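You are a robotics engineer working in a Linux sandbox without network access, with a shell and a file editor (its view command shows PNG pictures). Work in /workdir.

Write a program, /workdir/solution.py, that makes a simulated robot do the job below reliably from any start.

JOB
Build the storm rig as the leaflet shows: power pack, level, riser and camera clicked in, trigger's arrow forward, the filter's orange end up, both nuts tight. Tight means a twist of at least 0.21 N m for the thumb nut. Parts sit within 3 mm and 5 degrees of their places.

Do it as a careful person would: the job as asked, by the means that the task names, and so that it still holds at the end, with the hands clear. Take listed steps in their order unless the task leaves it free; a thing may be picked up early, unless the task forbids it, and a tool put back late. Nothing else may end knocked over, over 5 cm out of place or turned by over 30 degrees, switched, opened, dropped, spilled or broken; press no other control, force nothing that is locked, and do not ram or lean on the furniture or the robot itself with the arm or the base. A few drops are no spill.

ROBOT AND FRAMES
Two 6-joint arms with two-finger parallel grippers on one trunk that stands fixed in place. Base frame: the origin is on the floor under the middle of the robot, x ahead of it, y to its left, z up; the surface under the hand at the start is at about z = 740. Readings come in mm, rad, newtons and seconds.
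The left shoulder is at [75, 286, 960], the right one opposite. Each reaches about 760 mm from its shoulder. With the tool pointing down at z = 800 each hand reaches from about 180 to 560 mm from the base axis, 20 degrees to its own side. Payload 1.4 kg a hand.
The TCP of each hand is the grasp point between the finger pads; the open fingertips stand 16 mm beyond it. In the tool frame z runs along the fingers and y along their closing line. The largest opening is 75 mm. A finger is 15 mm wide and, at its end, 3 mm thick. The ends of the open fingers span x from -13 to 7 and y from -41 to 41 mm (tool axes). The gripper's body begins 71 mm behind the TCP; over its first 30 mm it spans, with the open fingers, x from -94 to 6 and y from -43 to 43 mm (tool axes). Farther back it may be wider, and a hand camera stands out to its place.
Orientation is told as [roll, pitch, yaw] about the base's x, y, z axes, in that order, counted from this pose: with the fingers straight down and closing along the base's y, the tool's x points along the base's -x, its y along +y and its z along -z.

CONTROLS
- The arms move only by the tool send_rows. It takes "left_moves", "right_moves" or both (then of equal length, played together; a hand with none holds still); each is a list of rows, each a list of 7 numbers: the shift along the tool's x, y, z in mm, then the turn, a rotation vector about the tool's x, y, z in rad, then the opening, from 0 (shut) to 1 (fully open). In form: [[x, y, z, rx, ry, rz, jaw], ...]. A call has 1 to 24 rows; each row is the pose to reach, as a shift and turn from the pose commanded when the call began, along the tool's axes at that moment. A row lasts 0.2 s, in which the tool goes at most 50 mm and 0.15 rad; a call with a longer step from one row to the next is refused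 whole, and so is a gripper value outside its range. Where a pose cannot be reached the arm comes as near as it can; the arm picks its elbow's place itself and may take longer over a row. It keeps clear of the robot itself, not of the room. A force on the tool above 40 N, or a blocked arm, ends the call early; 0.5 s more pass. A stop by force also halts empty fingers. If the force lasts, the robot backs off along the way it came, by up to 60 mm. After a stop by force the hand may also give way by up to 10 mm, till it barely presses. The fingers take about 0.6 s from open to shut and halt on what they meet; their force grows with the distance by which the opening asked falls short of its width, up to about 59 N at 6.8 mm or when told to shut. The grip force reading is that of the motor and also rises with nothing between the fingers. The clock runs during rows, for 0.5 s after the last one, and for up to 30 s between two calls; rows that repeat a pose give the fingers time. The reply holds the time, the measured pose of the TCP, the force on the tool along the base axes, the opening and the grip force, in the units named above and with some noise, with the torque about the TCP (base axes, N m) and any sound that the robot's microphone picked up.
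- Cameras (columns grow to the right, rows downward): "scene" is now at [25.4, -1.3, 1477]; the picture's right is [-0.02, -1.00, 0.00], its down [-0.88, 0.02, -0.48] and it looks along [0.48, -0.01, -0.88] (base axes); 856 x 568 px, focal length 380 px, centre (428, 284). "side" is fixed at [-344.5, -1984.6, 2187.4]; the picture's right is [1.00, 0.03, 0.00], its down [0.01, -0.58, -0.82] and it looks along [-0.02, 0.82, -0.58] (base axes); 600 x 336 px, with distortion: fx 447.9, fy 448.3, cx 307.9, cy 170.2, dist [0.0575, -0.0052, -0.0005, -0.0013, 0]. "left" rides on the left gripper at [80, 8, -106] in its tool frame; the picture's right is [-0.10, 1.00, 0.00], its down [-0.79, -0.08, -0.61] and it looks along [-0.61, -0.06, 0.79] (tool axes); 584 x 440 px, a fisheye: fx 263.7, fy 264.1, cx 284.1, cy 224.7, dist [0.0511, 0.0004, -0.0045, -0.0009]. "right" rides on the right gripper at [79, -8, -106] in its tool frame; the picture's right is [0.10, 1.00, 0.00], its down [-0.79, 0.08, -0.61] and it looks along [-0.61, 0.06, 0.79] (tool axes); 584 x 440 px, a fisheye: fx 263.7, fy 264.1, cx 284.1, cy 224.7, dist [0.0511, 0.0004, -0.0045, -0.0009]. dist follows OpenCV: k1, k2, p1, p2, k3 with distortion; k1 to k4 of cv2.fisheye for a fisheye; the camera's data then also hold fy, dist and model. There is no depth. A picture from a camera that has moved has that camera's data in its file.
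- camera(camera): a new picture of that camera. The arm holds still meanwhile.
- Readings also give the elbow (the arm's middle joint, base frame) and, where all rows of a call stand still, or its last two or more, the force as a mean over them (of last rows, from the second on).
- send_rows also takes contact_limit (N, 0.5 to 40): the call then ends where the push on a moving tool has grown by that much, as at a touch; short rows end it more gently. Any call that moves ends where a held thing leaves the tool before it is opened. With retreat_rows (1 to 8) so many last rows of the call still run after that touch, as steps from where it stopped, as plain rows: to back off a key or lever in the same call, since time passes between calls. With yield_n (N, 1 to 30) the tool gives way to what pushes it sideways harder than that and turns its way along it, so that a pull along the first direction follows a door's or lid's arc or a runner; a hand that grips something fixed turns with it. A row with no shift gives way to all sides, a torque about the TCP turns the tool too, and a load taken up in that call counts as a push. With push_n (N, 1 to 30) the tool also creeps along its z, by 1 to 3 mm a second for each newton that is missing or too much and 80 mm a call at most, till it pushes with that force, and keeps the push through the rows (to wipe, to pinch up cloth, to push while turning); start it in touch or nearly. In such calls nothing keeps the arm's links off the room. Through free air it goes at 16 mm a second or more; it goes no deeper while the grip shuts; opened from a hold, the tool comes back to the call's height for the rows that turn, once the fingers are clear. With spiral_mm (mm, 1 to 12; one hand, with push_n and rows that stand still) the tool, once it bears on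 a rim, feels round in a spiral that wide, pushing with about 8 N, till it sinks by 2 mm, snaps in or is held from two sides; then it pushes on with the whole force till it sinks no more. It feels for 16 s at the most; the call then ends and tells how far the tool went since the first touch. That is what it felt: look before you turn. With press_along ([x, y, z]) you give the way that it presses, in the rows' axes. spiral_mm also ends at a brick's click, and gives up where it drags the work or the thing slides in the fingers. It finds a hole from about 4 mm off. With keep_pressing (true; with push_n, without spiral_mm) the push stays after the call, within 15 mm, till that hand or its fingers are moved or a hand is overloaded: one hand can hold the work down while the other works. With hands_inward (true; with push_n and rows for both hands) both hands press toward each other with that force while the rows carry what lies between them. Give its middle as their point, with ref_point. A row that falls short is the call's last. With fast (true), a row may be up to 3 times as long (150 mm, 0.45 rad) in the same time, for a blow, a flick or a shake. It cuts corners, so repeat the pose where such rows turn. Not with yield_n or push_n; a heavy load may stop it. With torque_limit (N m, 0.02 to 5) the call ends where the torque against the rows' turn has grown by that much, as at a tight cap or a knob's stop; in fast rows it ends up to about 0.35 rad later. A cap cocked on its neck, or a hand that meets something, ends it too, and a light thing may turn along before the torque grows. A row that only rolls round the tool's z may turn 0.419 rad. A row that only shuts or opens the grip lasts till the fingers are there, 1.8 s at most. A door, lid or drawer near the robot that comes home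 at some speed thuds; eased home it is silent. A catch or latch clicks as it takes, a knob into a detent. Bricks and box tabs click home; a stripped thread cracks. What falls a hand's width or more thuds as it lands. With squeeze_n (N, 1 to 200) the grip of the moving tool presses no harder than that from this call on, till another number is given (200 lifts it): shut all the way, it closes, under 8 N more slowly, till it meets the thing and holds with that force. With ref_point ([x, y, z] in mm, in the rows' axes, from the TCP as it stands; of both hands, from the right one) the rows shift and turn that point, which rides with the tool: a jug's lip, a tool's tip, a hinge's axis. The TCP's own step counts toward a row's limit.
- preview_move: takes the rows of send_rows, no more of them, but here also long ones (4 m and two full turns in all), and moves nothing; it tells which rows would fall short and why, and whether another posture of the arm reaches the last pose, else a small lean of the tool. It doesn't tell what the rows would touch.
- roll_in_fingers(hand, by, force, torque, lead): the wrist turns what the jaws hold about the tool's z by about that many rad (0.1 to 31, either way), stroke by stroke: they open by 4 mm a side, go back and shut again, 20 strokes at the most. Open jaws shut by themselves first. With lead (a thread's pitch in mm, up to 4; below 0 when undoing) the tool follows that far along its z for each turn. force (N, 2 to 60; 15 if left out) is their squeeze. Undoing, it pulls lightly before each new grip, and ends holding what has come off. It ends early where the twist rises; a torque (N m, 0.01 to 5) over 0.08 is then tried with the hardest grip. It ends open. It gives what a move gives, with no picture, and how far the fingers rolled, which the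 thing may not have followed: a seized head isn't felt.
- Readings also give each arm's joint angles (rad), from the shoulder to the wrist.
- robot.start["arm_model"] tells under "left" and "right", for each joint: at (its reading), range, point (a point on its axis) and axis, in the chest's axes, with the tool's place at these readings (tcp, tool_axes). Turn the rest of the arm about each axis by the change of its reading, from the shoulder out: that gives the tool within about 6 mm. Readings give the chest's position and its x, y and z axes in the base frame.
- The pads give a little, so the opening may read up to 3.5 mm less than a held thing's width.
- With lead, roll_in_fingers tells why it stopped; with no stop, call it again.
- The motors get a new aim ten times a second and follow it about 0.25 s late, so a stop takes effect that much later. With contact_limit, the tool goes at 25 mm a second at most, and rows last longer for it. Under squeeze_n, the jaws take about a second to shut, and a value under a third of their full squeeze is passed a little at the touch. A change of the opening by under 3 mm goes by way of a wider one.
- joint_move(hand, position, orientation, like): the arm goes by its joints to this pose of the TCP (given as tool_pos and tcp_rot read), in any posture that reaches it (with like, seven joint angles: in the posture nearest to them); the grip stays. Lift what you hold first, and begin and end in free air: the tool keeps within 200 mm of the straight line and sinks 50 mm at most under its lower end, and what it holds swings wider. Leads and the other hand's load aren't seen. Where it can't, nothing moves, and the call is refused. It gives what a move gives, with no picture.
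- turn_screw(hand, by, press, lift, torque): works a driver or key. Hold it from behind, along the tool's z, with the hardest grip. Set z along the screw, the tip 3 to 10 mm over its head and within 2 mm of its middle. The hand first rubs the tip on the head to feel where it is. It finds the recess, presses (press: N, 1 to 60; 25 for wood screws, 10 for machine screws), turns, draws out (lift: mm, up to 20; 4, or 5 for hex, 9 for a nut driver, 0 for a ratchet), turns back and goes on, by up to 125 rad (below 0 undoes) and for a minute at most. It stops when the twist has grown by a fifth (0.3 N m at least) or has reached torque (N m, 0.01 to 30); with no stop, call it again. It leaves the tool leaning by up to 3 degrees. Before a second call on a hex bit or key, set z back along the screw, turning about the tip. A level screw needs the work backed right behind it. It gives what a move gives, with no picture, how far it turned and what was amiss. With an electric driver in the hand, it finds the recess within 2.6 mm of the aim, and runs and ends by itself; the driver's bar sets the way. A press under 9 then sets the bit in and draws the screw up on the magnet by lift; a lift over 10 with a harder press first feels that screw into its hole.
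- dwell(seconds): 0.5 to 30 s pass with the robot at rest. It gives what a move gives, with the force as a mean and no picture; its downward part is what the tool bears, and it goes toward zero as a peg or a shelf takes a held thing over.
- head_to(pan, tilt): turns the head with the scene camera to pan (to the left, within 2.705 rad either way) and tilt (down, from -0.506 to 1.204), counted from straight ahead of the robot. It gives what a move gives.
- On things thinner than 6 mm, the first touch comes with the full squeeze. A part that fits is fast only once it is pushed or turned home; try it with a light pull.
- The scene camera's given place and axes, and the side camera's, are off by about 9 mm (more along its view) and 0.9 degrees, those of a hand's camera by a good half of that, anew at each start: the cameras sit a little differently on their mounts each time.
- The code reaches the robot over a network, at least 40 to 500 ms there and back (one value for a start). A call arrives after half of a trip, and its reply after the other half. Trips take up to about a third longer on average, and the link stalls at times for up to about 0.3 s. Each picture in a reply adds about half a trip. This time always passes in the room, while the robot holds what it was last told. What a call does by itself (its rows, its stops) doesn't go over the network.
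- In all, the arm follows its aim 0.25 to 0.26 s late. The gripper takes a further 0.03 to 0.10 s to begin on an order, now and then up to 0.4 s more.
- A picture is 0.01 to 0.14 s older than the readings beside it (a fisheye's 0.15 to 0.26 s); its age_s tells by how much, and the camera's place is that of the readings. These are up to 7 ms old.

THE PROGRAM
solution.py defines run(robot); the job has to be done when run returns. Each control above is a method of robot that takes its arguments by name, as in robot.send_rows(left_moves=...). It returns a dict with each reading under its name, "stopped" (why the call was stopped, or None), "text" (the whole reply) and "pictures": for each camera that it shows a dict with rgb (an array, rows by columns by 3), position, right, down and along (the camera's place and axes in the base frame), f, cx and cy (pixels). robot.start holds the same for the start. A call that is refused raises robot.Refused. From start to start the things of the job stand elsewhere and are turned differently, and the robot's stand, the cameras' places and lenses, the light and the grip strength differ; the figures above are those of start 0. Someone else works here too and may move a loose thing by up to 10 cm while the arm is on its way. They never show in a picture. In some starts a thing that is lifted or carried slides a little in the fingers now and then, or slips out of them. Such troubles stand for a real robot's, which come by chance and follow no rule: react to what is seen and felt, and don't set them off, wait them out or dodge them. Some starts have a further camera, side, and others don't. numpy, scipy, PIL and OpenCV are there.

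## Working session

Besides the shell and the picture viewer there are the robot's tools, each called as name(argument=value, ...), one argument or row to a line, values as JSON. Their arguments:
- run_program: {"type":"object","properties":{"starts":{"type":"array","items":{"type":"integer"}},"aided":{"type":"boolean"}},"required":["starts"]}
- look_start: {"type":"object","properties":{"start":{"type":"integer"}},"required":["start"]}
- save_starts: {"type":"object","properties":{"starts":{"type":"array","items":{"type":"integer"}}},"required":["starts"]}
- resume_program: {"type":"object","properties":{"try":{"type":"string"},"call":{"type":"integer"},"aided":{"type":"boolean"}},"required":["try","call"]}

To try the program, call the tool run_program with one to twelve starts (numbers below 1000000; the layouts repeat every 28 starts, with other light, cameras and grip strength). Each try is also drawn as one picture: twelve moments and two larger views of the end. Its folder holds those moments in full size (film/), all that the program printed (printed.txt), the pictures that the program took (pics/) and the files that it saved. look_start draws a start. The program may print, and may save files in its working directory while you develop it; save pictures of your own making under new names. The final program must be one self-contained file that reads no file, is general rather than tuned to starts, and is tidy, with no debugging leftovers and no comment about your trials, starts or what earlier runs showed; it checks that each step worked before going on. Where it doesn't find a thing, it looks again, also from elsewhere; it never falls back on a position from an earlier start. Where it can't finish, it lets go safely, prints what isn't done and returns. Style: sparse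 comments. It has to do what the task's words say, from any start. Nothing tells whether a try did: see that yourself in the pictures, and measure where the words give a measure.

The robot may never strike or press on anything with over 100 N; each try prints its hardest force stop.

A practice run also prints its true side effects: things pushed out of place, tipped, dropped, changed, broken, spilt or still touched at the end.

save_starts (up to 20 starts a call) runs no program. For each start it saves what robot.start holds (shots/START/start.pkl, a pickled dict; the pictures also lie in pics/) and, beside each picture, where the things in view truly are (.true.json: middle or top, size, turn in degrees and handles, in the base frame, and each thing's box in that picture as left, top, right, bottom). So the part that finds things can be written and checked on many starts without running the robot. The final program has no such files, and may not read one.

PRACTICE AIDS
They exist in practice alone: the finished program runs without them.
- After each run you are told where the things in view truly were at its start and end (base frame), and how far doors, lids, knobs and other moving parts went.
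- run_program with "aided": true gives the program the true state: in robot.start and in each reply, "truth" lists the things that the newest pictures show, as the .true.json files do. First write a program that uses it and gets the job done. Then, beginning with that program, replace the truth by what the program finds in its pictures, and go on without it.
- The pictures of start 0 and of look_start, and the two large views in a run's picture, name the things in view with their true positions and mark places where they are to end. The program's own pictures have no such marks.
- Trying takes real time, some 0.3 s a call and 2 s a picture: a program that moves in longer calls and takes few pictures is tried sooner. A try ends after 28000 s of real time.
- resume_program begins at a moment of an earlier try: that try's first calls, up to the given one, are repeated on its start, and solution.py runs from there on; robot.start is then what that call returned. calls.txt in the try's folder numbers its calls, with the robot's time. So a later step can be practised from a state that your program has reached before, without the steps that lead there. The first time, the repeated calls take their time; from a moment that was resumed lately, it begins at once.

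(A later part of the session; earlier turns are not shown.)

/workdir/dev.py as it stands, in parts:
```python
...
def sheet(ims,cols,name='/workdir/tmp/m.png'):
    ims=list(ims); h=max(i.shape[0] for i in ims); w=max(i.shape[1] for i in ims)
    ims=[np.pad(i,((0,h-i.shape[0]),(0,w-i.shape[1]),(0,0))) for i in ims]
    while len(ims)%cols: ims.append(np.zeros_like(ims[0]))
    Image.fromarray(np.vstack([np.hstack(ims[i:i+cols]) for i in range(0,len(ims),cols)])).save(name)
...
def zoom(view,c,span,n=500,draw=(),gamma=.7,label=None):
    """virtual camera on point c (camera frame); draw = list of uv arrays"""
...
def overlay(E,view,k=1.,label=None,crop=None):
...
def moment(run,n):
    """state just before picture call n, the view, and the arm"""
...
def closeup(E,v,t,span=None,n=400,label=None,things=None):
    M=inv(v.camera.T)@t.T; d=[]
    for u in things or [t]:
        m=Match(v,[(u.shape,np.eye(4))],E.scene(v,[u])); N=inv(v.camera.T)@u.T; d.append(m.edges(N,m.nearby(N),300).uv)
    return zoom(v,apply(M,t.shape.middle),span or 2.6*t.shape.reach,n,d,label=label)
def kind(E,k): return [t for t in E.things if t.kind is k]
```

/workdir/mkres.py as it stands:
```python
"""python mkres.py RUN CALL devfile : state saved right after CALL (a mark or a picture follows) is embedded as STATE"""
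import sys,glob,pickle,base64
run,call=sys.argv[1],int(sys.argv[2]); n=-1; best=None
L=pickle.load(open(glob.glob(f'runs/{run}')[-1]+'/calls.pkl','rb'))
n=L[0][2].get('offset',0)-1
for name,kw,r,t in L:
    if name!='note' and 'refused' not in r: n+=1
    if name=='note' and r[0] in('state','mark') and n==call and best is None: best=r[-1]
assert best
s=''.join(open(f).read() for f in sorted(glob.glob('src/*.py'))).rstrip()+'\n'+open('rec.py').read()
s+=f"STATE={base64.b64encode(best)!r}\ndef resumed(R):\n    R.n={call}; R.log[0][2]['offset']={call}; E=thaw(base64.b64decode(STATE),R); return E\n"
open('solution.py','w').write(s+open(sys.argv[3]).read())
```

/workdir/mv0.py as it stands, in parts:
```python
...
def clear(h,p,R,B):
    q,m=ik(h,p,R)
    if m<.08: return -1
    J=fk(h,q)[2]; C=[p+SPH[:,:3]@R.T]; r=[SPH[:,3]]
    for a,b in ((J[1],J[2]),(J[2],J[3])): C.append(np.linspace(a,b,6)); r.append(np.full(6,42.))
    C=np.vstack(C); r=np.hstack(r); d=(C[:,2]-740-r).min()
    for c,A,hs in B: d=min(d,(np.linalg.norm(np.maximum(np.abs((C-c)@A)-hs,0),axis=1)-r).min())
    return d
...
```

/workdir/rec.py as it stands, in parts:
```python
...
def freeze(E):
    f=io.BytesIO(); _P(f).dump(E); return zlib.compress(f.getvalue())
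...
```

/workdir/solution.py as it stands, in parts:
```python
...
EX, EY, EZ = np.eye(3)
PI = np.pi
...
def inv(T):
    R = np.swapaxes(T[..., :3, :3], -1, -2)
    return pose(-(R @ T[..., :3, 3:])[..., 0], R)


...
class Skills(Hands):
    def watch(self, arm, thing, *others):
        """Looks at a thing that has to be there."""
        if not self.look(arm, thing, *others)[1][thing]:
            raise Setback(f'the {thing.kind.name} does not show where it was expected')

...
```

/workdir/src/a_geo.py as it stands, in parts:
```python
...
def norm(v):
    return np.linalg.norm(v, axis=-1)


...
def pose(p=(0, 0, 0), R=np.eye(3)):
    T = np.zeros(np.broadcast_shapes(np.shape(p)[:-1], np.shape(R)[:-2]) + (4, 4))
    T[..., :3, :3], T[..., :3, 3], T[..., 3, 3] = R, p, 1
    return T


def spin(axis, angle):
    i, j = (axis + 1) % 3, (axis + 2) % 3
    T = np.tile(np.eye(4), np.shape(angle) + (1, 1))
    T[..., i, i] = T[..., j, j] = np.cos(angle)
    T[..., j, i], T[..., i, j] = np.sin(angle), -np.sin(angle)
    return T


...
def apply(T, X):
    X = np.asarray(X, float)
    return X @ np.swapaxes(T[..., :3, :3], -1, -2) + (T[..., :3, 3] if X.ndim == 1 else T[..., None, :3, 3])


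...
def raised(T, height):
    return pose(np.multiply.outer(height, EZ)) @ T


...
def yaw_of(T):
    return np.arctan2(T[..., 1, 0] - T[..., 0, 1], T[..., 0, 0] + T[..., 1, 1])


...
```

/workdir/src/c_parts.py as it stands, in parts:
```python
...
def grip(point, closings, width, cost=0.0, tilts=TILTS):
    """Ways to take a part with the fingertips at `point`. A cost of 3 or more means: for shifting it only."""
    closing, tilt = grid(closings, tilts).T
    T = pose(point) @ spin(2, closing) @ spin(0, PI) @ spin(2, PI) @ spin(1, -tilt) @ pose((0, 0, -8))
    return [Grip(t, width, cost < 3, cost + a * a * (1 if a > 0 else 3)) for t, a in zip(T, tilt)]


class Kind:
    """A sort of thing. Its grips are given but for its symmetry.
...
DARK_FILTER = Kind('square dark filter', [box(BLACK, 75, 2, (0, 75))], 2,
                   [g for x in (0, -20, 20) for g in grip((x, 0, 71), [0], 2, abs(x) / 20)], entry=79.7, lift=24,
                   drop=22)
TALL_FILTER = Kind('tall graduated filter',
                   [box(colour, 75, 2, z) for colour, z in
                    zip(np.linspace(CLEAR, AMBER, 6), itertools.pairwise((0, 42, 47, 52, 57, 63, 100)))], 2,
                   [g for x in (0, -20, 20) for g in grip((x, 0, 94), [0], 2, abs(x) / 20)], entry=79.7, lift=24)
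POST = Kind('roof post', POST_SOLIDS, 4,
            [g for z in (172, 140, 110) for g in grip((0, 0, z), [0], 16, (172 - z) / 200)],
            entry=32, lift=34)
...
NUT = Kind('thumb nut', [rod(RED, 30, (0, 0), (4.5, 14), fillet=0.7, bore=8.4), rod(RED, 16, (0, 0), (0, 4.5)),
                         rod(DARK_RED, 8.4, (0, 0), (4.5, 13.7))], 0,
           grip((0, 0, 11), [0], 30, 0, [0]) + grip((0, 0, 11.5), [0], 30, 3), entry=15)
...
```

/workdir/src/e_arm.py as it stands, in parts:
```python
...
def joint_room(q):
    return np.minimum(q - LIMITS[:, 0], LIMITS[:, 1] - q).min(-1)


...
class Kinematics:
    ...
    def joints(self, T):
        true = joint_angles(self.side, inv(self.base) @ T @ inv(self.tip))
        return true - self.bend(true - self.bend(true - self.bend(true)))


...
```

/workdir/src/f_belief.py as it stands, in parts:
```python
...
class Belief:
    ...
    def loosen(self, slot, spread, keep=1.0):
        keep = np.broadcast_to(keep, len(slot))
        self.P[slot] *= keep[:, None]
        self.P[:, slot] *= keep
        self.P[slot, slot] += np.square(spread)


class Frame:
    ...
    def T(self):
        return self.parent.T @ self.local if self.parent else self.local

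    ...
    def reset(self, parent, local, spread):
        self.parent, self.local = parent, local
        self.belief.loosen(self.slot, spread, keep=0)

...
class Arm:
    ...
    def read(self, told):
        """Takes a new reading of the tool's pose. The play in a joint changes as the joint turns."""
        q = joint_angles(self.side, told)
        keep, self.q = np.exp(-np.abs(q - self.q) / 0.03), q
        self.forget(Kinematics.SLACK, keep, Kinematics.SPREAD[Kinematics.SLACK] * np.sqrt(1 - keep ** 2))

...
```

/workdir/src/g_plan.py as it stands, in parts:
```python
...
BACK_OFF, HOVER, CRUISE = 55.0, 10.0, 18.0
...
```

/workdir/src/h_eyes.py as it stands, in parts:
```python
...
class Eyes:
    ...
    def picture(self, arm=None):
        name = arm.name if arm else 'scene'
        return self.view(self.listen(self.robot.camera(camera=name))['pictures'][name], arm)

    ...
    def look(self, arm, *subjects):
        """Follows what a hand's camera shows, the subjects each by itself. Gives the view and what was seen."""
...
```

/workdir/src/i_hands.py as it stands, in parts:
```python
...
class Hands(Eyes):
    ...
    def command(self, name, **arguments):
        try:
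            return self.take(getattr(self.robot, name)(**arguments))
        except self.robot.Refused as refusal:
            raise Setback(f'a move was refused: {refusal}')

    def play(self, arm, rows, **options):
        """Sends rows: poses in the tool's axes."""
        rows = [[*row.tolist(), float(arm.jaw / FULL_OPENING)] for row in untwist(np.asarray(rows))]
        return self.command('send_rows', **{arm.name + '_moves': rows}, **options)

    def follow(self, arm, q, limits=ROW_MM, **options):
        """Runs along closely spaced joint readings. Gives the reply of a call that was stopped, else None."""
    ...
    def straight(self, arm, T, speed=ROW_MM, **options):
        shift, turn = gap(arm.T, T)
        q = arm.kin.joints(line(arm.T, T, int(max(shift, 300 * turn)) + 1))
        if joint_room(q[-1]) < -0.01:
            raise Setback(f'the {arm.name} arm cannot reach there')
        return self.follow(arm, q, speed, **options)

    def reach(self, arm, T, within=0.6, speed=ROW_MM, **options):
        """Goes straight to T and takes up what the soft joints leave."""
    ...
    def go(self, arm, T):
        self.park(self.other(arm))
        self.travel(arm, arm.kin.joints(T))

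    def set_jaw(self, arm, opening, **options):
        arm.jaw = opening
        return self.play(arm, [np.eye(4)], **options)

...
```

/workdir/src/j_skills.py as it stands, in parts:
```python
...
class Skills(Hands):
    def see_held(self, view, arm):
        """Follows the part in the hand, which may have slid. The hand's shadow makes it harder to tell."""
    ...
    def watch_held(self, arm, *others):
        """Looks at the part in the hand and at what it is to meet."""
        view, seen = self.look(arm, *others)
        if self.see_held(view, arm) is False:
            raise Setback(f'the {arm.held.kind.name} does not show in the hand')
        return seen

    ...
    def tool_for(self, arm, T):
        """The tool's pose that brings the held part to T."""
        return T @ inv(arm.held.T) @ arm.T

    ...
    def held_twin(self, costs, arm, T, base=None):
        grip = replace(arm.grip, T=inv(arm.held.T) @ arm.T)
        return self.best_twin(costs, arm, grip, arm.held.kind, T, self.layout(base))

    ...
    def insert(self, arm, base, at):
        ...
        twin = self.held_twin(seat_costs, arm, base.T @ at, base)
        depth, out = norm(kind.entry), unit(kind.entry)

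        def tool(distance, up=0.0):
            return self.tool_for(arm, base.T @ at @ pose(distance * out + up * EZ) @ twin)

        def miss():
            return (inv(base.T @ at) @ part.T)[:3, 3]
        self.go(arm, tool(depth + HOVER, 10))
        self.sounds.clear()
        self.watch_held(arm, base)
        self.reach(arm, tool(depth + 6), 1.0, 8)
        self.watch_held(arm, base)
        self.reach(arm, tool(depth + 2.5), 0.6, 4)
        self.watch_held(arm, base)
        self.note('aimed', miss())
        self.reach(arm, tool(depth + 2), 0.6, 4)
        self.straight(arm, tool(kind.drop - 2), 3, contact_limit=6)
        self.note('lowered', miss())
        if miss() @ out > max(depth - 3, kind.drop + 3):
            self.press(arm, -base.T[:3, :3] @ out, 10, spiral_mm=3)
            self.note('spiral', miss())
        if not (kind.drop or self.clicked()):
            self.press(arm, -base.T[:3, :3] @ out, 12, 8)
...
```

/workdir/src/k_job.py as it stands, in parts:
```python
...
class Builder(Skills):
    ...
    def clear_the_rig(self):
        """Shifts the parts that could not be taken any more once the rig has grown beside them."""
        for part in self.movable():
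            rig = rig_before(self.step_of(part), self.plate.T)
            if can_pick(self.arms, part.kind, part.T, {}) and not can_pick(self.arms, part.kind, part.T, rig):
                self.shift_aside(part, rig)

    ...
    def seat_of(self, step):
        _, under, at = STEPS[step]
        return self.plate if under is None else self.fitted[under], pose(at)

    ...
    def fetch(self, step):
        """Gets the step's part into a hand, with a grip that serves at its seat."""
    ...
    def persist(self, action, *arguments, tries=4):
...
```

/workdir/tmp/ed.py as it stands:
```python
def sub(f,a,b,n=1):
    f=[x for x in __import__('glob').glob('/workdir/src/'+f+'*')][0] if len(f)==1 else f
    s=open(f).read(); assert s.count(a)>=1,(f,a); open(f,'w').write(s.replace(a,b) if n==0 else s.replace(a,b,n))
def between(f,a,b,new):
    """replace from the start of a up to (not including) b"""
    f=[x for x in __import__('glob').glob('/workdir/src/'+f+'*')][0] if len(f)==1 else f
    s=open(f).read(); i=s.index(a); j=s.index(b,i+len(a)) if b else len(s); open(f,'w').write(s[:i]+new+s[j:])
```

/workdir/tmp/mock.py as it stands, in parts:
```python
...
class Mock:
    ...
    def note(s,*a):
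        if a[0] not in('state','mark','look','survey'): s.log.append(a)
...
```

View /workdir/tmp/m.png

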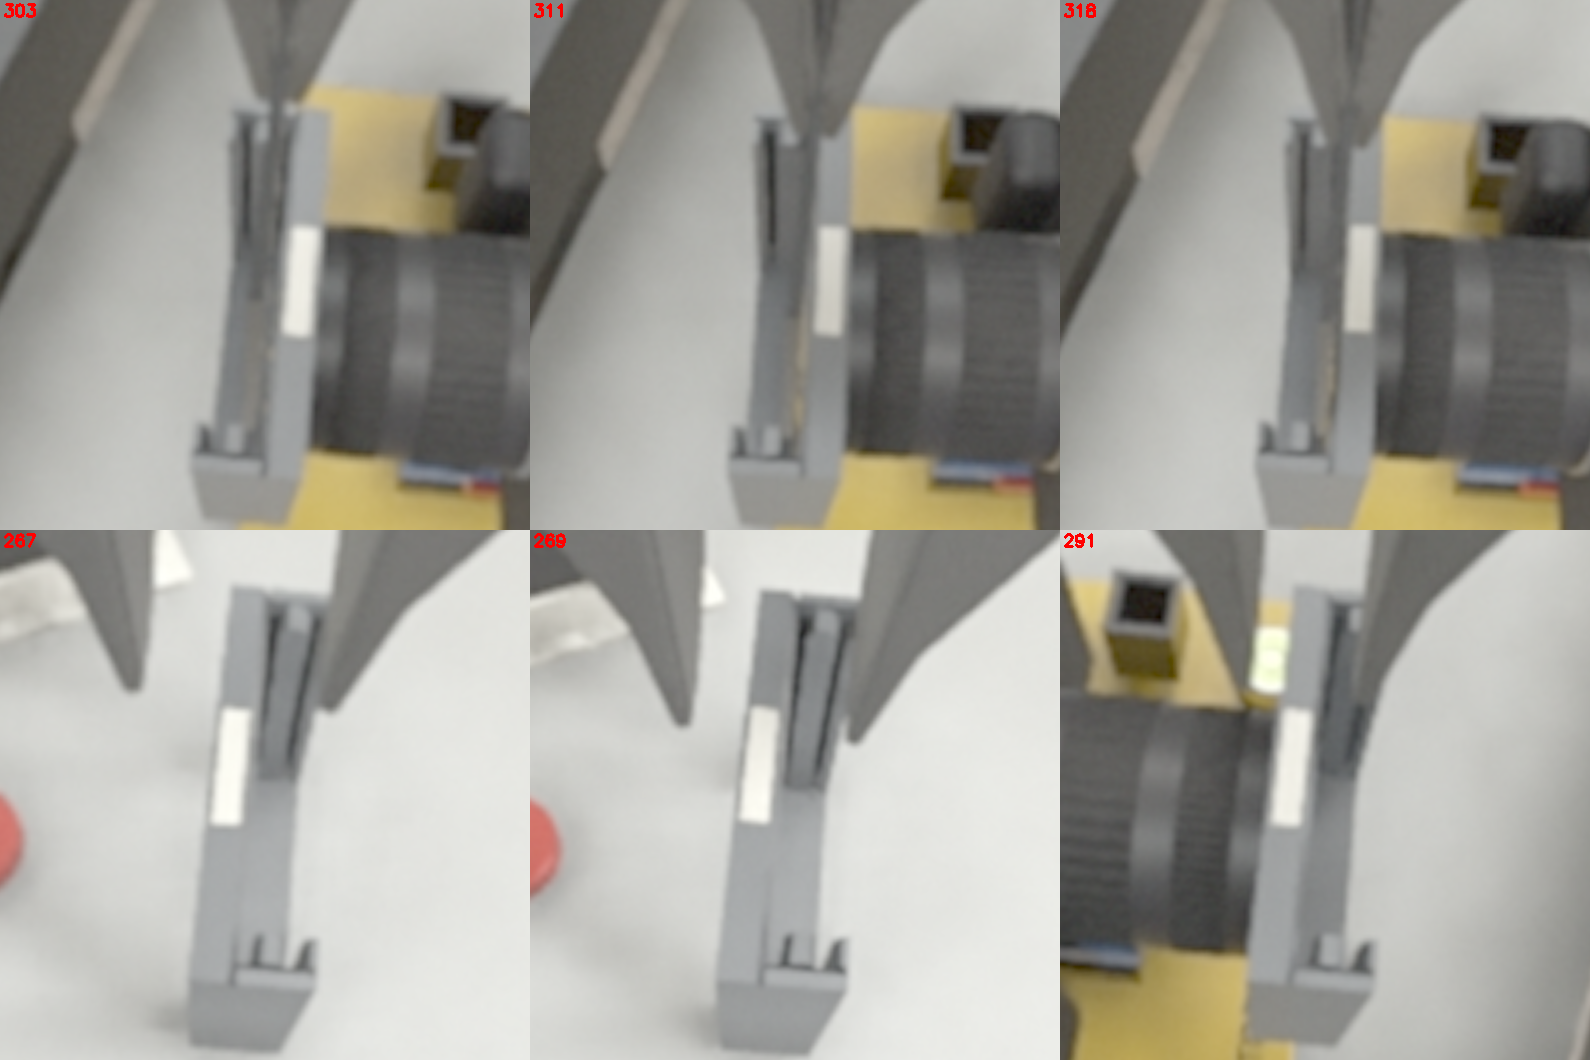

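```bash
cd /workdir && cat > tmp/e1.py <<'E'
exec(open('tmp/ed.py').read())
sub('j',"""        self.go(arm, tool(depth + HOVER, 10))
        self.sounds.clear()
        self.watch_held(arm, base)
        self.reach(arm, tool(depth + 6), 1.0, 8)
        self.watch_held(arm, base)
        self.reach(arm, tool(depth + 2.5), 0.6, 4)
        self.watch_held(arm, base)
""","""        watch = self.look if kind in FILTERS else self.watch_held
        if kind in FILTERS:
            self.go(arm, pose(-30 * base.T[:3, 1]) @ tool(depth + HOVER, 10))
            self.watch_held(arm, base)
            self.reach(arm, tool(depth + HOVER, 10), 3, 10)
        else:
            self.go(arm, tool(depth + HOVER, 10))
        self.sounds.clear()
        watch(arm, base)
        self.reach(arm, tool(depth + 6), 1.0, 8)
        watch(arm, base)
        self.reach(arm, tool(depth + 2.5), 0.6, 4)
        watch(arm, base)
""")
sub('j',"""        self.watch_held(arm, base)
        self.note('seen'""","""        watch(arm, base)
        self.note('seen'""")
sub('c',"POST = Kind(","FILTERS = DARK_FILTER, TALL_FILTER\nPOST = Kind(")
E
python tmp/e1.py; cat > tmp/x_t.py <<'E'
def main(R):
    E=resumed(R)
    for step in range(8,13):
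        E.note('mark',step,R.n,freeze(E)); E.persist(E.fit_part,step,tries=1)
    E.note('mark',step+1,R.n,freeze(E))
E
python mkres.py 022_start1 293 tmp/x_t.py
```

```text
(no output)
```

resume_program(
  try="022_start1",
  call=293,
  aided=true,
)

```text
start 1: the program ran to its end; ended at 939 s after 173 calls; force stops 0; side effects: none; picture: runs/023_start1/film.png
truly, at the start (base frame, mm): ground plate middle [353.0, -58.0, 760.0], turned -91.0 degrees; lightning trigger middle [566.0, -385.0, 755.0], turned 86.0 degrees; filter holder middle [254.0, -511.0, 781.0], turned -28.0 degrees; square dark filter middle [364.0, -480.0, 782.0], turned -90.0 degrees; tall graduated filter middle [405.0, -480.0, 795.0], turned -90.0 degrees; round weight middle [325.0, 385.0, 748.0], turned -135.0 degrees; round weight middle [584.0, 238.0, 748.0], turned -103.0 degrees; roof post middle [455.0, 320.0, 847.0], turned -90.0 degrees; roof post middle [455.0, 250.0, 847.0], turned -90.0 degrees; rain roof middle [295.0, 212.0, 752.0], turned 158.0 degrees; camera riser middle [219.0, -316.0, 766.0], turned 125.0 degrees; power pack middle [489.0, -217.0, 760.0], turned -119.0 degrees; bubble level middle [494.0, -5.0, 750.0], turned -119.0 degrees; silver camera middle [360.0, -301.0, 788.0], turned -91.0 degrees; thumb nut middle [200.0, 56.0, 747.0], turned -87.0 degrees; thumb nut middle [294.0, -447.0, 747.0], turned -77.0 degrees
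truly, at the end (base frame, mm): ground plate middle [327.0, -102.0, 760.0], turned -74.0 degrees; lightning trigger middle [335.0, -100.0, 901.0], turned -74.0 degrees; filter holder middle [247.0, -124.0, 838.0], turned -74.0 degrees; square dark filter middle [248.0, -124.0, 838.0], turned 106.0 degrees; tall graduated filter middle [239.0, -126.0, 850.0], turned 105.0 degrees; round weight middle [353.0, 1.0, 757.0], turned 80.0 degrees; round weight middle [402.0, -176.0, 757.0], turned 152.0 degrees; roof post middle [282.0, -14.0, 851.0], turned -164.0 degrees; roof post middle [334.0, -200.0, 851.0], turned -164.0 degrees; rain roof middle [308.0, -107.0, 947.0], turned 105.0 degrees; camera riser middle [320.0, -106.0, 775.0], turned -74.0 degrees; power pack middle [383.0, -86.0, 769.0], turned -75.0 degrees; bubble level middle [289.0, -204.0, 759.0], turned 112.0 degrees; silver camera middle [302.0, -109.0, 843.0], turned -74.0 degrees; thumb nut middle [200.0, 56.0, 747.0], turned -87.0 degrees; thumb nut middle [294.0, -447.0, 747.0], turned -77.0 degrees
cpu 28 calls 466 ["('left', array([-0. ,  0.3,  0.3]), [])"]
```

```bash
cd /workdir && python show.py '023*' 2 | cut -c1-160
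```

```text
== 023_start1
293 step 8 square dark filter right 0.0 1.4 False
295 look stan0.62/3 nut0.84/0 filt0.55/0 filt0.54/1
297 look stan0.62/7 nut0.86/0 filt0.54/5 filt0.55/3
298 r 7 {'contact_limit': 14} [360.1 -483.7 822.3] F [-1. -0. 1.] w 19.6 
299 r 3 {'contact_limit': 14} [359.2 -481.6 820.9] F [-1. 0. -1.] w 19.6 
300 r 3 {'contact_limit': 14} [359.7 -482.2 821.7] F [-1. 1. 0.] w 19.6 
305 look plat0.73/2 roof0.94/0 hold0.65/1
305 held filt0.85/0
307 look plat0.75/2 roof0.97/1 hold0.77/1
311 look plat0.76/2 roof0.84/0 hold0.78/0
314 look plat0.71/1 roof0.81/0 hold0.66/0
314 aimed [-0. 0.2 83.1]
319 r 23 {'contact_limit': 6} [249.8 -116.4 900.6] F [0. -2. 0.] w 0.8 
319 lowered [0.6 -0.4 21.3]
320 look plat0.74/2 roof0.80/1 hold0.71/1
320 seen [-0.5 -0.7 21.4]
321 r 5 {'yield_n': 1.5} [249.8 -116.4 900.6] F [-1. 0. 1.] w 0.8 
324 look plat0.68/1 roof0.72/1 filt0.53/21
324 left [-0. -0.1 0.3] []
324 step 9 tall graduated filter right 10.0 1.1 False
327 look stan0.78/5 nut0.86/0 filt0.63/2
330 look stan0.74/4 nut0.83/1 filt0.64/4
331 r 6 {'contact_limit': 14} [400.3 -480.5 847.5] F [-1. 1. 1.] w 19.9 
332 r 3 {'contact_limit': 14} [398.6 -480.2 844.6] F [-2. 2. -0.] w 19.9 
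337 look plat0.67/1 roof0.80/1 hold0.59/1
337 held filt0.78/1
339 look plat0.73/2 roof0.93/1 hold0.69/1
342 look plat0.73/0 roof0.92/1 hold0.71/0
347 look plat0.75/1 roof0.86/0 hold0.75/1
347 aimed [-0.1 0.1 82. ]
352 r 15 {'contact_limit': 6} [242.2 -120.7 939.9] F [-1. -1. 1.] w 1.0 
353 r 15 {'contact_limit': 6} [241.6 -119.9 900.9] F [-1. -1. 5.] w 1.0 
353 lowered [1. -0.7 -0.8]
354 r 8 {'push_n': 12} [241.5 -120.4 900.1] F [-1. -2. 14.] w 1.0 
354 pressed [1.4 -0.9 -1.6]
355 look plat0.65/1 roof0.80/0 hold0.66/2
355 seen [0.9 -0.3 -1.1]
356 r 5 {'yield_n': 1.5} [241.5 -120.4 900.1] F [-1. -2. 14.] w 1.0 
359 look plat0.63/0 roof0.72/1 filt0.60/5
359 left [0. -0.2 0. ] []
359 step 10 roof post left 38.0 0.9 False
363 look stan0.78/6 post0.84/1 post0.87/1
365 look stan0.75/4 post0.82/1 post0.87/1
366 l 7 {'contact_limit': 14} [452.1 251.2 918.3] F [-1. 0. -0.] w 34.3 
367 l 3 {'contact_limit': 14} [454.9 249.2 919.7] F [-1. -0. 1.] w 34.3 
372 look 
372 held post0.60/1
376 look 
376 held post0.55/0
381 look plat0.71/2
381 held post0.54/0
381 aimed [0.3 -0.6 32.7]
386 l 16 {'contact_limit': 6} [336. -193.2 962.8] F [-2. 4. -2.] w 15.3 stopped in row 4 (left hand): the force on the tool changed by as much as was asked; the
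386 lowered [-0.3 0.4 31.2]
387 l 6 {'push_n': 10, 'spiral_mm': 3} [334.1 -191.3 928.3] F [-2. 2. 4.] w 15.3 the left tool went since the first touch: [-1.8, 0.6, -0.5]
387 spiral [11.5 2.6 -2. ]
388 l 8 {'push_n': 12} [333.3 -191.4 927. ] F [-0. 2. 10.] w 15.3 
388 pressed [12.5 2.2 -3.2]
389 look plat0.59/15
389 held post0.49/33
389 seen [15.3 -0. 0.8]
390 l 5 {'yield_n': 1.5} [333.3 -191.5 927. ] F [-1. 2. 11.] w 15.3 
393 look plat0.46/1 post0.46/2
393 left [0.1 0. -2.2] []
393 step 11 roof post left 20.0 0.2 False
395 look roof0.86/4 stan0.70/1 post0.68/1
397 look roof0.78/2 stan0.72/1 post0.76/0
398 l 7 {'contact_limit': 14} [454.2 319.9 921.4] F [1. 0. 1.] w 34.3 
402 look plat0.67/0
402 held post0.64/2
405 look plat0.69/2
405 held post0.62/0
410 look plat0.67/0
410 held post0.63/0
410 aimed [0.8 0.6 35.1]
414 l 15 {'contact_limit': 6} [281.5 -8.3 928.5] F [-0. 1. 1.] w 15.3 
414 lowered [-1.8 -0.6 -0.9]
415 l 8 {'push_n': 12} [281.6 -8. 927. ] F [-0. 1. 15.] w 15.3 
415 pressed [-1.2 -0.2 -2.3]
416 look plat0.67/2
416 held post0.64/1
416 seen [0. 0.3 -1.4]
417 l 5 {'yield_n': 1.5} [281.6 -8. 927. ] F [-1. 1. 16.] w 15.3 
420 look plat0.66/1 post0.69/3
420 left [-0.1 0.1 -1.8] []
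420 step 12 rain roof left 0.0 0.6 True
422 look roof0.81/2 stan0.75/3
424 look roof0.79/0 stan0.82/2 nut0.49/3
425 l 7 {'contact_limit': 14} [293.6 213. 761.8] F [-0. 1. 2.] w 31.4 
426 l 3 {'contact_limit': 14} [295.4 212.6 761.8] F [-1. -0. -0.] w 31.4 
431 look stan0.58/4
431 held roof0.92/1
433 l 6 {'contact_limit': 5} [316.8 337.1 760.7] F [1. 0. 0.] w 13.6 stopped in row 4 (left hand): the force on the tool changed by as much as was asked; the co
436 look roof0.94/0 stan0.58/1
436 step 12 rain roof left 30.0 0.6 False
438 look roof0.91/0 stan0.62/0
440 look roof0.92/2 stan0.66/1
441 l 7 {'contact_limit': 14} [315.1 335.3 759.6] F [0. 0. 0.] w 31.6 
442 l 3 {'contact_limit': 14} [316.7 334.9 759. ] F [-3. 1. 1.] w 31.6 
447 look 
447 held roof0.55/0
450 look 
450 held roof0.59/0
455 look 
455 held roof0.59/0
455 aimed [1.4 1.3 21.4]
460 l 9 {'contact_limit': 6} [309.8 -99.5 958.6] F [-1. -1. -0.] w 13.6 stopped in row 8 (left hand): the force on the tool changed by as much as was asked; the
460 lowered [-0.5 1. 0.8]
461 l 8 {'push_n': 12} [309.8 -101.7 956.8] F [0. -1. 12.] w 13.6 
461 pressed [1.9 0.4 -1. ]
462 look 
462 held roof0.54/10
462 seen [2.5 1. -1.4]
463 l 5 {'yield_n': 1.5} [309.9 -101.9 956.8] F [-0. -0. 11.] w 13.6 
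466 look plat0.80/3 roof0.83/3
466 left [-0. 0.3 0.3] []
```

```bash
cd /workdir && cat > tmp/w.py <<'E'
exec(open('dev.py').read())
ims=[]
for n in (381,389,410,447,455,466):
    E,arm,r=moment('023_start1',n)
    v,seen=E.look(arm)
    if arm.held: E.see_held(v,arm)
    ims.append(overlay(E,v,1.,n))
sheet(ims,3)
E
python tmp/w.py
```

```text
(no output)
```

View /workdir/tmp/m.png

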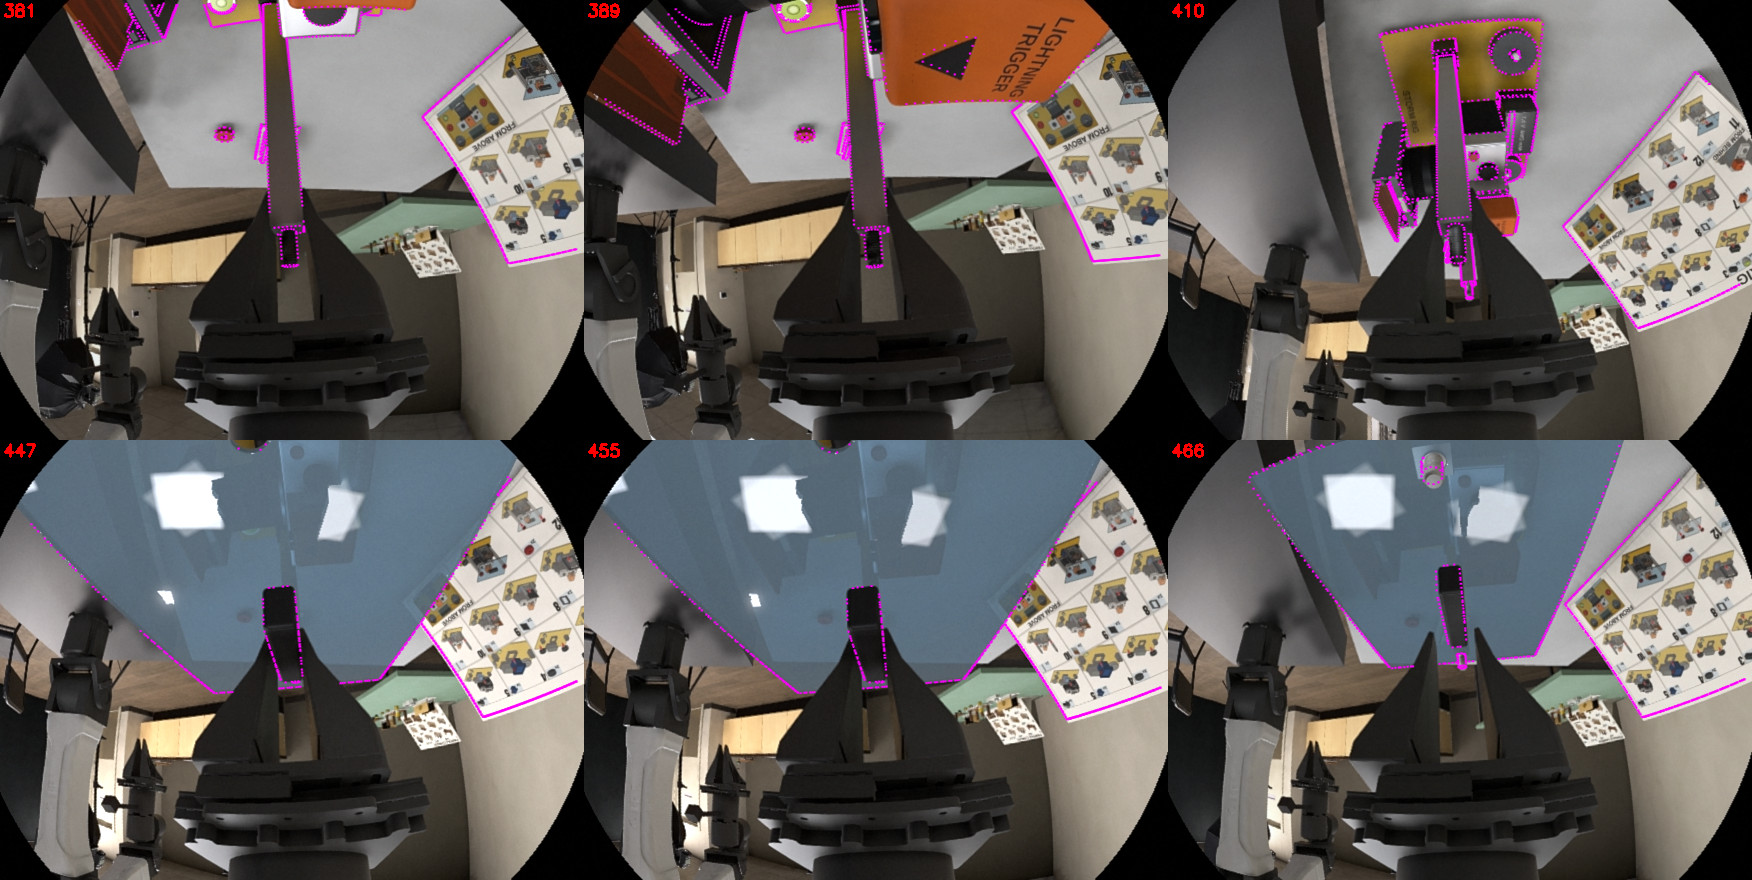

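```bash
cd /workdir && cat > tmp/x_t.py <<'E'
def tr(E,r,*names):
    E.note('truth',[(t['centre'],t['yaw'],t['tilt']) for t in r['truth'] if any(n in t['name'] for n in names)])
def main(R):
    E=resumed(R); step=13
    E.clear_the_rig(); arm=E.fetch(step); part=arm.held; base,at=E.seat_of(step); kind=NUT
    twin=E.held_twin(seat_costs,arm,base.T@at,base)
    tool=lambda d:E.tool_for(arm,base.T@at@pose(d*EZ)@twin)
    miss=lambda:(inv(base.T@at)@part.T)[:3,3]
    E.go(arm,tool(35)); E.watch_held(arm,base); E.reach(arm,tool(21),1,8); E.watch_held(arm,base); E.reach(arm,tool(17.5),.6,4); E.watch_held(arm,base)
    E.note('aimed',miss()); tr(E,R.last,'nut','post','roof'); E.reach(arm,tool(17),.6,4)
    E.straight(arm,tool(-2),3,contact_limit=5); E.note('lowered',miss()); E.watch_held(arm,base); E.note('seen',miss(),np.degrees(arm.q)); tr(E,R.last,'nut')
    E.note('mark',0,R.n,freeze(E))
    for k in range(3):
        r=E.command('roll_in_fingers',hand=arm.name,by=6.28,force=15,torque=0.3,lead=1.25)
        E.note('rolled',r['text'][-700:],miss(),np.degrees(arm.q)); E.picture(arm); tr(E,R.last,'nut')
E
python mkres.py 023_start1 466 tmp/x_t.py
```

```text
(no output)
```

resume_program(
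  try="023_start1",
  call=466,
  aided=true,
)

```text
start 1: the program ran to its end; ended at 1113 s after 30 calls; force stops 0; side effects: none; picture: runs/024_start1/film.png
truly, at the start (base frame, mm): ground plate middle [353.0, -58.0, 760.0], turned -91.0 degrees; lightning trigger middle [566.0, -385.0, 755.0], turned 86.0 degrees; filter holder middle [254.0, -511.0, 781.0], turned -28.0 degrees; square dark filter middle [364.0, -480.0, 782.0], turned -90.0 degrees; tall graduated filter middle [405.0, -480.0, 795.0], turned -90.0 degrees; round weight middle [325.0, 385.0, 748.0], turned -135.0 degrees; round weight middle [584.0, 238.0, 748.0], turned -103.0 degrees; roof post middle [455.0, 320.0, 847.0], turned -90.0 degrees; roof post middle [455.0, 250.0, 847.0], turned -90.0 degrees; rain roof middle [295.0, 212.0, 752.0], turned 158.0 degrees; camera riser middle [219.0, -316.0, 766.0], turned 125.0 degrees; power pack middle [489.0, -217.0, 760.0], turned -119.0 degrees; bubble level middle [494.0, -5.0, 750.0], turned -119.0 degrees; silver camera middle [360.0, -301.0, 788.0], turned -91.0 degrees; thumb nut middle [200.0, 56.0, 747.0], turned -87.0 degrees; thumb nut middle [294.0, -447.0, 747.0], turned -77.0 degrees
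truly, at the end (base frame, mm): ground plate middle [327.0, -102.0, 760.0], turned -74.0 degrees; lightning trigger middle [335.0, -100.0, 901.0], turned -74.0 degrees; filter holder middle [247.0, -124.0, 838.0], turned -74.0 degrees; square dark filter middle [248.0, -124.0, 838.0], turned 106.0 degrees; tall graduated filter middle [239.0, -126.0, 850.0], turned 105.0 degrees; round weight middle [353.0, 1.0, 757.0], turned 80.0 degrees; round weight middle [402.0, -176.0, 757.0], turned 152.0 degrees; roof post middle [282.0, -14.0, 851.0], turned -164.0 degrees; roof post middle [334.0, -201.0, 851.0], turned -164.0 degrees; rain roof middle [308.0, -107.0, 947.0], turned 106.0 degrees; camera riser middle [320.0, -106.0, 775.0], turned -74.0 degrees; power pack middle [383.0, -86.0, 769.0], turned -75.0 degrees; bubble level middle [289.0, -204.0, 759.0], turned 112.0 degrees; silver camera middle [302.0, -109.0, 843.0], turned -74.0 degrees; thumb nut middle [200.0, 56.0, 747.0], turned -87.0 degrees; thumb nut middle [334.0, -201.0, 949.0], turned -140.0 degrees
cpu 6 calls 496 ["('truth', [([200.0, 56.0, 747.0], -87.0, 0), ([334.0, -201.0, 949.0], -140.0, 0)])"]
```

```bash
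cd /workdir && python show.py '024*' 2 | cut -c1-400
```

```text
== 024_start1
466 step 13 thumb nut right 0.0 2.8 False
470 look plat0.70/1 stan0.61/1 nut0.90/2
472 look plat0.65/1 stan0.67/8 nut0.82/1
473 r 7 {'contact_limit': 14} [292.1 -450.7 757.9] F [1. -0. 0.] w 48.0 
474 r 3 {'contact_limit': 14} [291.1 -449.5 757. ] F [-1. 1. 0.] w 48.0 
478 look plat0.62/1 roof0.65/0
478 held nut0.31/0
481 look plat0.75/0 roof0.76/0
481 held nut0.32/0
486 look plat0.75/1 roof0.75/0
486 held nut0.31/0
486 aimed [-0.4 -1.1 17.7]
486 truth [([282.0, -14.0, 851.0], -164.0, 0), ([334.0, -200.0, 851.0], -164.0, 0), ([308.0, -107.0, 947.0], 105.0, 0), ([200.0, 56.0, 747.0], -87.0, 0), ([333.0, -200.0, 964.0], -154.0, 0)]
489 r 9 {'contact_limit': 5} [332.3 -196.9 961.2] F [-1. -1. -0.] w 28.7 stopped in row 6 (right hand): the force on the tool changed by as much as was asked; the commanded pose now lies on the row's line, as far along as the tool got
489 lowered [0. 0.7 6.1]
490 look plat0.88/0 roof0.87/0
490 held nut0.35/0
490 seen [-0.2 -0.2 6.3] [12.5 1.5 107.2 70.6 90.6 98.6]
490 truth [([200.0, 56.0, 747.0], -87.0, 0), ([334.0, -199.0, 952.0], -154.0, 0)]
491 r 0 {'hand': 'right', 'by': 6.28, 'force': 15, 'torque': 0.3, 'lead': 1.25} [341.2 -194.3 958.4] F [-3. -0. -1.] w 67.3 fingers rolled: 6.283 strokes: 4
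491 rolled 6]
left_ft_torque: [0.0, -0.01, -0.03]
left_grip_width: 21.6
left_gripper_force: 0.0
left_joint angles: [-1.504, -0.098, 0.0, 1.787, 1.307, 1.571, -0.007]
left_elbow: [59.8, 293.9, 1223.1]
right_tool_pos: [341.2, -194.3, 958.4]
right_tcp_rot: [-0.012, 0.017, 1.674]
right_wrist_force: [-3.0, -0.3, -0.7]
right_mean force: [-2.04, -1.27, -0.77]
right_ft_torque: [-0.03, -0.01, 0.05]
right_grip_width: 67.3
right_gripper_force: 0.0
right_joint angles: [0.506, 0.159, 0.0, 1.742, 1.236, 1.592, -1.169]
right_elbow: [114.1, -270.1, 1221.0]
chest position: [-0.2, -0.1, 960.0]
chest axes: [[1.0, 0.0, 0.0], [0.0, 1.0, 0.0], [0.0, 0.0, 1.0]]
head pan, tilt: [-0.096, 1.134]
fingers rolled: 6.283
strokes: 4 [-0. 3.7 2.5] [29. 9.2 99.7 70.8 91.2 -66.9]
492 truth [([200.0, 56.0, 747.0], -87.0, 0), ([334.0, -200.0, 951.0], -150.0, 0)]
493 r 0 {'hand': 'right', 'by': 6.28, 'force': 15, 'torque': 0.3, 'lead': 1.25} [343.1 -195.6 956.9] F [2. 1. 1.] w 45.4 fingers rolled: 6.283 strokes: 3
493 rolled .1, 0.06]
left_ft_torque: [-0.01, -0.03, 0.02]
left_grip_width: 21.6
left_gripper_force: 0.0
left_joint angles: [-1.506, -0.098, 0.0, 1.787, 1.307, 1.571, -0.007]
left_elbow: [59.8, 293.9, 1223.1]
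right_tool_pos: [343.1, -195.6, 956.9]
right_tcp_rot: [0.01, -0.017, -1.449]
right_wrist_force: [1.7, 0.7, 1.2]
right_mean force: [0.96, 0.35, 1.06]
right_ft_torque: [-0.02, 0.04, 0.02]
right_grip_width: 45.4
right_gripper_force: 0.1
right_joint angles: [0.218, 0.082, 0.0, 1.829, 1.222, 1.588, 1.667]
right_elbow: [101.0, -291.0, 1223.2]
chest position: [-0.2, -0.1, 960.0]
chest axes: [[1.0, 0.0, 0.0], [0.0, 1.0, 0.0], [0.0, 0.0, 1.0]]
head pan, tilt: [-0.096, 1.134]
fingers rolled: 6.283
strokes: 3 [1.2 11.3 2. ] [12.5 4.7 104.7 70.1 91. 95.5]
494 truth [([200.0, 56.0, 747.0], -87.0, 0), ([337.0, -200.0, 950.0], -146.0, 1)]
495 r 0 {'hand': 'right', 'by': 6.28, 'force': 15, 'torque': 0.3, 'lead': 1.25} [345.9 -193.2 954. ] F [-1. -1. 0.] w 75.0 fingers rolled: 6.283 strokes: 3
495 rolled .09]
left_ft_torque: [0.05, 0.03, -0.02]
left_grip_width: 21.6
left_gripper_force: 0.0
left_joint angles: [-1.506, -0.098, 0.0, 1.787, 1.307, 1.571, -0.007]
left_elbow: [59.8, 293.9, 1223.1]
right_tool_pos: [345.9, -193.2, 954.0]
right_tcp_rot: [0.011, -0.019, -1.407]
right_wrist_force: [-0.6, -0.8, 0.0]
right_mean force: [-0.81, -0.33, 0.56]
right_ft_torque: [-0.04, 0.01, -0.02]
right_grip_width: 75.0
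right_gripper_force: 0.0
right_joint angles: [0.225, 0.103, 0.0, 1.819, 1.211, 1.592, 1.632]
right_elbow: [105.9, -290.1, 1223.1]
chest position: [-0.2, -0.1, 960.0]
chest axes: [[1.0, 0.0, 0.0], [0.0, 1.0, 0.0], [0.0, 0.0, 1.0]]
head pan, tilt: [-0.096, 1.134]
fingers rolled: 6.283
strokes: 3 [-0.4 14.7 -0.9] [12.8 5.8 104.2 69.4 91.1 93.4]
496 truth [([200.0, 56.0, 747.0], -87.0, 0), ([334.0, -201.0, 949.0], -140.0, 0)]
```

```bash
cd /workdir && cat > tmp/w.py <<'E'
exec(open('dev.py').read())
ims=[]
for n in (472,478,486,490,496):
    E,arm,r=moment('024_start1',n)
    v,seen=E.look(arm); t=min(kind(E,NUT),key=lambda t:norm(t.T[:3,3]-arm.T[:3,3]))
    if arm.held and n<491: E.see_held(v,arm)
    ims.append(closeup(E,v,t,70,400,n,[t]+kind(E,POST)))
    if n==486: ims.append(zoom(v,apply(inv(v.camera.T)@t.T,(0,0,7)),70,400))
sheet(ims,3)
E
python tmp/w.py; grep -n "roll_in" runs/024_start1/calls.txt
```

```text
491:491 1035.0 s roll_in_fingers
493:493 1059.5 s roll_in_fingers
495:495 1112.8 s roll_in_fingers
```

View /workdir/tmp/m.png

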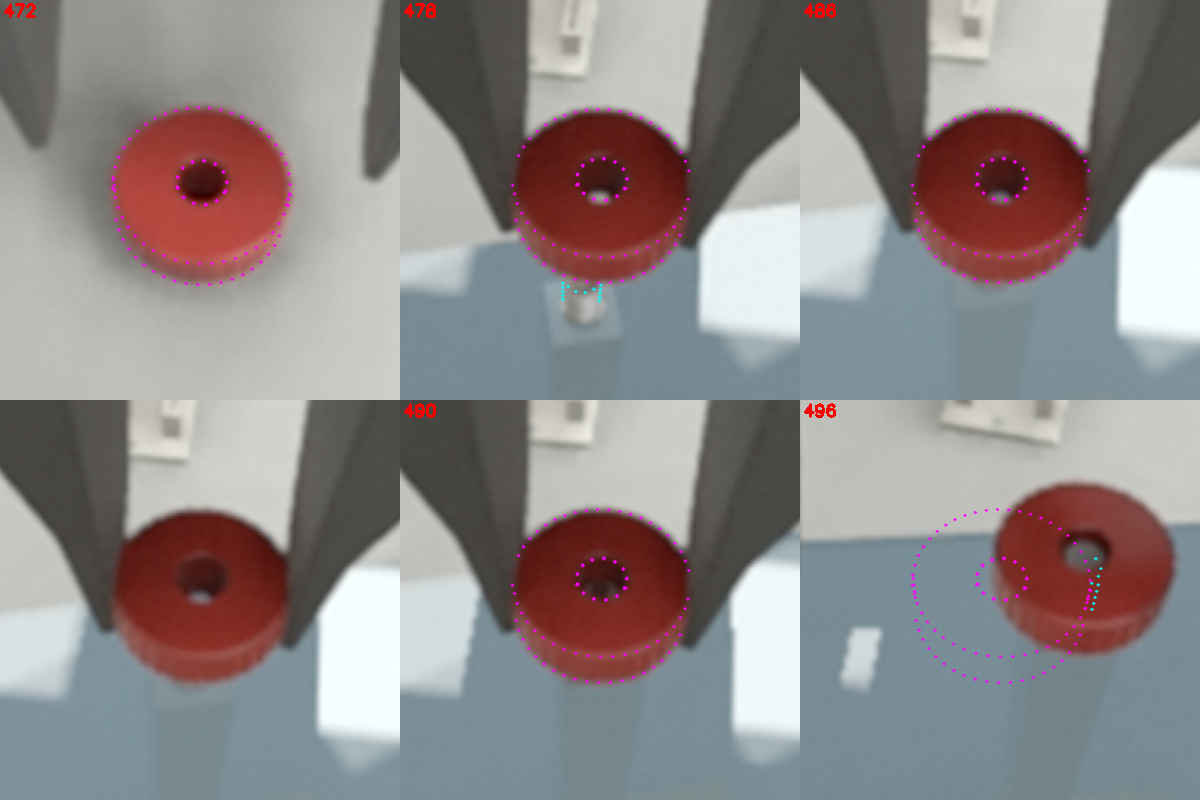

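```bash
cd /workdir && cat > tmp/x_t.py <<'E'
def tr(E,r,*names):
    E.note('truth',[(t['centre'],t['yaw'],t['tilt']) for t in r['truth'] if any(n in t['name'] for n in names) and t['centre'][2]>900])
def main(R):
    E=resumed(R); step=13; arm=E.arms[1]; nut=arm.held; base,at=E.seat_of(step)
    h=(inv(base.T@at)@nut.T)[2,3]; nut.reset(base,at@pose(h*EZ),np.array([1,1,1,.005,.005,0])); arm.held=None
    yaws=np.arange(0,2*PI,.05); tools=lambda y:pose(nut.T[:3,3])@spin(2,y)@arm.grip.T
    ok=joint_room(arm.kin.joints(tools(yaws)))>.08; E.note('ok',ok.sum()*.05)
    k=np.flatnonzero(ok&~np.roll(ok,-1))[0]; first=yaws[k]; span=ok.sum()*.05-.05
    now=first-((first-yaw_of(arm.T@inv(arm.grip.T)))%(2*PI))
    tq=lambda r:np.round(r['right_ft_torque'],2).tolist()
    for stroke in range(16):
        E.set_jaw(arm,40)
        E.follow(arm,arm.kin.joints(tools(np.linspace(now,first,200))))
        E.look(arm,nut); tr(E,R.last,'nut'); E.note('height',(inv(base.T@at)@nut.T)[:3,3],tq(R.last))
        E.note('mark',0,R.n,freeze(E))
        E.reach(arm,tools(first),1.,6); r=E.set_jaw(arm,0,squeeze_n=20); E.note('shut',tq(r))
        y=np.linspace(first,first-span,200)
        r=E.follow(arm,arm.kin.joints(raised(tools(y),(y-first)/2/PI*1.25-.5)),torque_limit=.12)
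        now=first-((first-yaw_of(arm.T@inv(arm.grip.T))+.3)%(2*PI))+.3
        E.note('turned',first-now,tq(R.last),R.last['right_wrist_force'])
        nut.local=nut.local@pose((now-first)/2/PI*1.25*EZ); E.belief.loosen(nut.slot,[.3,.3,.3,0,0,0])
        if r: break
    for sq in (20,35,200):
        E.set_jaw(arm,0,squeeze_n=sq)
        for k in range(6):
            r=E.play(arm,[spin(2,.04)]*3); E.note('step',sq,np.degrees(arm.q[5]),tq(r),r.get('heard'))
        E.picture(arm); tr(E,R.last,'nut')
E
python mkres.py 024_start1 490 tmp/x_t.py
```

```text
(no output)
```

resume_program(
  try="024_start1",
  call=490,
  aided=true,
)

```text
start 1: the program ran to its end; ended at 1289 s after 113 calls; force stops 0; side effects: rig nut1 is still touched; picture: runs/025_start1/film.png
truly, at the start (base frame, mm): ground plate middle [353.0, -58.0, 760.0], turned -91.0 degrees; lightning trigger middle [566.0, -385.0, 755.0], turned 86.0 degrees; filter holder middle [254.0, -511.0, 781.0], turned -28.0 degrees; square dark filter middle [364.0, -480.0, 782.0], turned -90.0 degrees; tall graduated filter middle [405.0, -480.0, 795.0], turned -90.0 degrees; round weight middle [325.0, 385.0, 748.0], turned -135.0 degrees; round weight middle [584.0, 238.0, 748.0], turned -103.0 degrees; roof post middle [455.0, 320.0, 847.0], turned -90.0 degrees; roof post middle [455.0, 250.0, 847.0], turned -90.0 degrees; rain roof middle [295.0, 212.0, 752.0], turned 158.0 degrees; camera riser middle [219.0, -316.0, 766.0], turned 125.0 degrees; power pack middle [489.0, -217.0, 760.0], turned -119.0 degrees; bubble level middle [494.0, -5.0, 750.0], turned -119.0 degrees; silver camera middle [360.0, -301.0, 788.0], turned -91.0 degrees; thumb nut middle [200.0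, 56.0, 747.0], turned -87.0 degrees; thumb nut middle [294.0, -447.0, 747.0], turned -77.0 degrees
truly, at the end (base frame, mm): ground plate middle [327.0, -102.0, 760.0], turned -74.0 degrees; filter holder middle [247.0, -124.0, 838.0], turned -74.0 degrees; tall graduated filter middle [239.0, -126.0, 850.0], turned 105.0 degrees; round weight middle [353.0, 1.0, 757.0], turned 80.0 degrees; round weight middle [402.0, -176.0, 757.0], turned 152.0 degrees; roof post middle [284.0, -13.0, 851.0], turned -164.0 degrees; roof post middle [334.0, -201.0, 851.0], turned -168.0 degrees; rain roof middle [310.0, -107.0, 947.0], turned 104.0 degrees; bubble level middle [289.0, -204.0, 759.0], turned 112.0 degrees; silver camera middle [302.0, -109.0, 843.0], turned -74.0 degrees; thumb nut middle [200.0, 56.0, 747.0], turned -87.0 degrees; thumb nut middle [334.0, -201.0, 945.0], turned 165.0 degrees; leaflet middle [715.0, -146.0, 873.0], turned -92.0 degrees
cpu 6 calls 603 ["('truth', [([334.0, -201.0, 945.0], 165.0, 0)])"]
```

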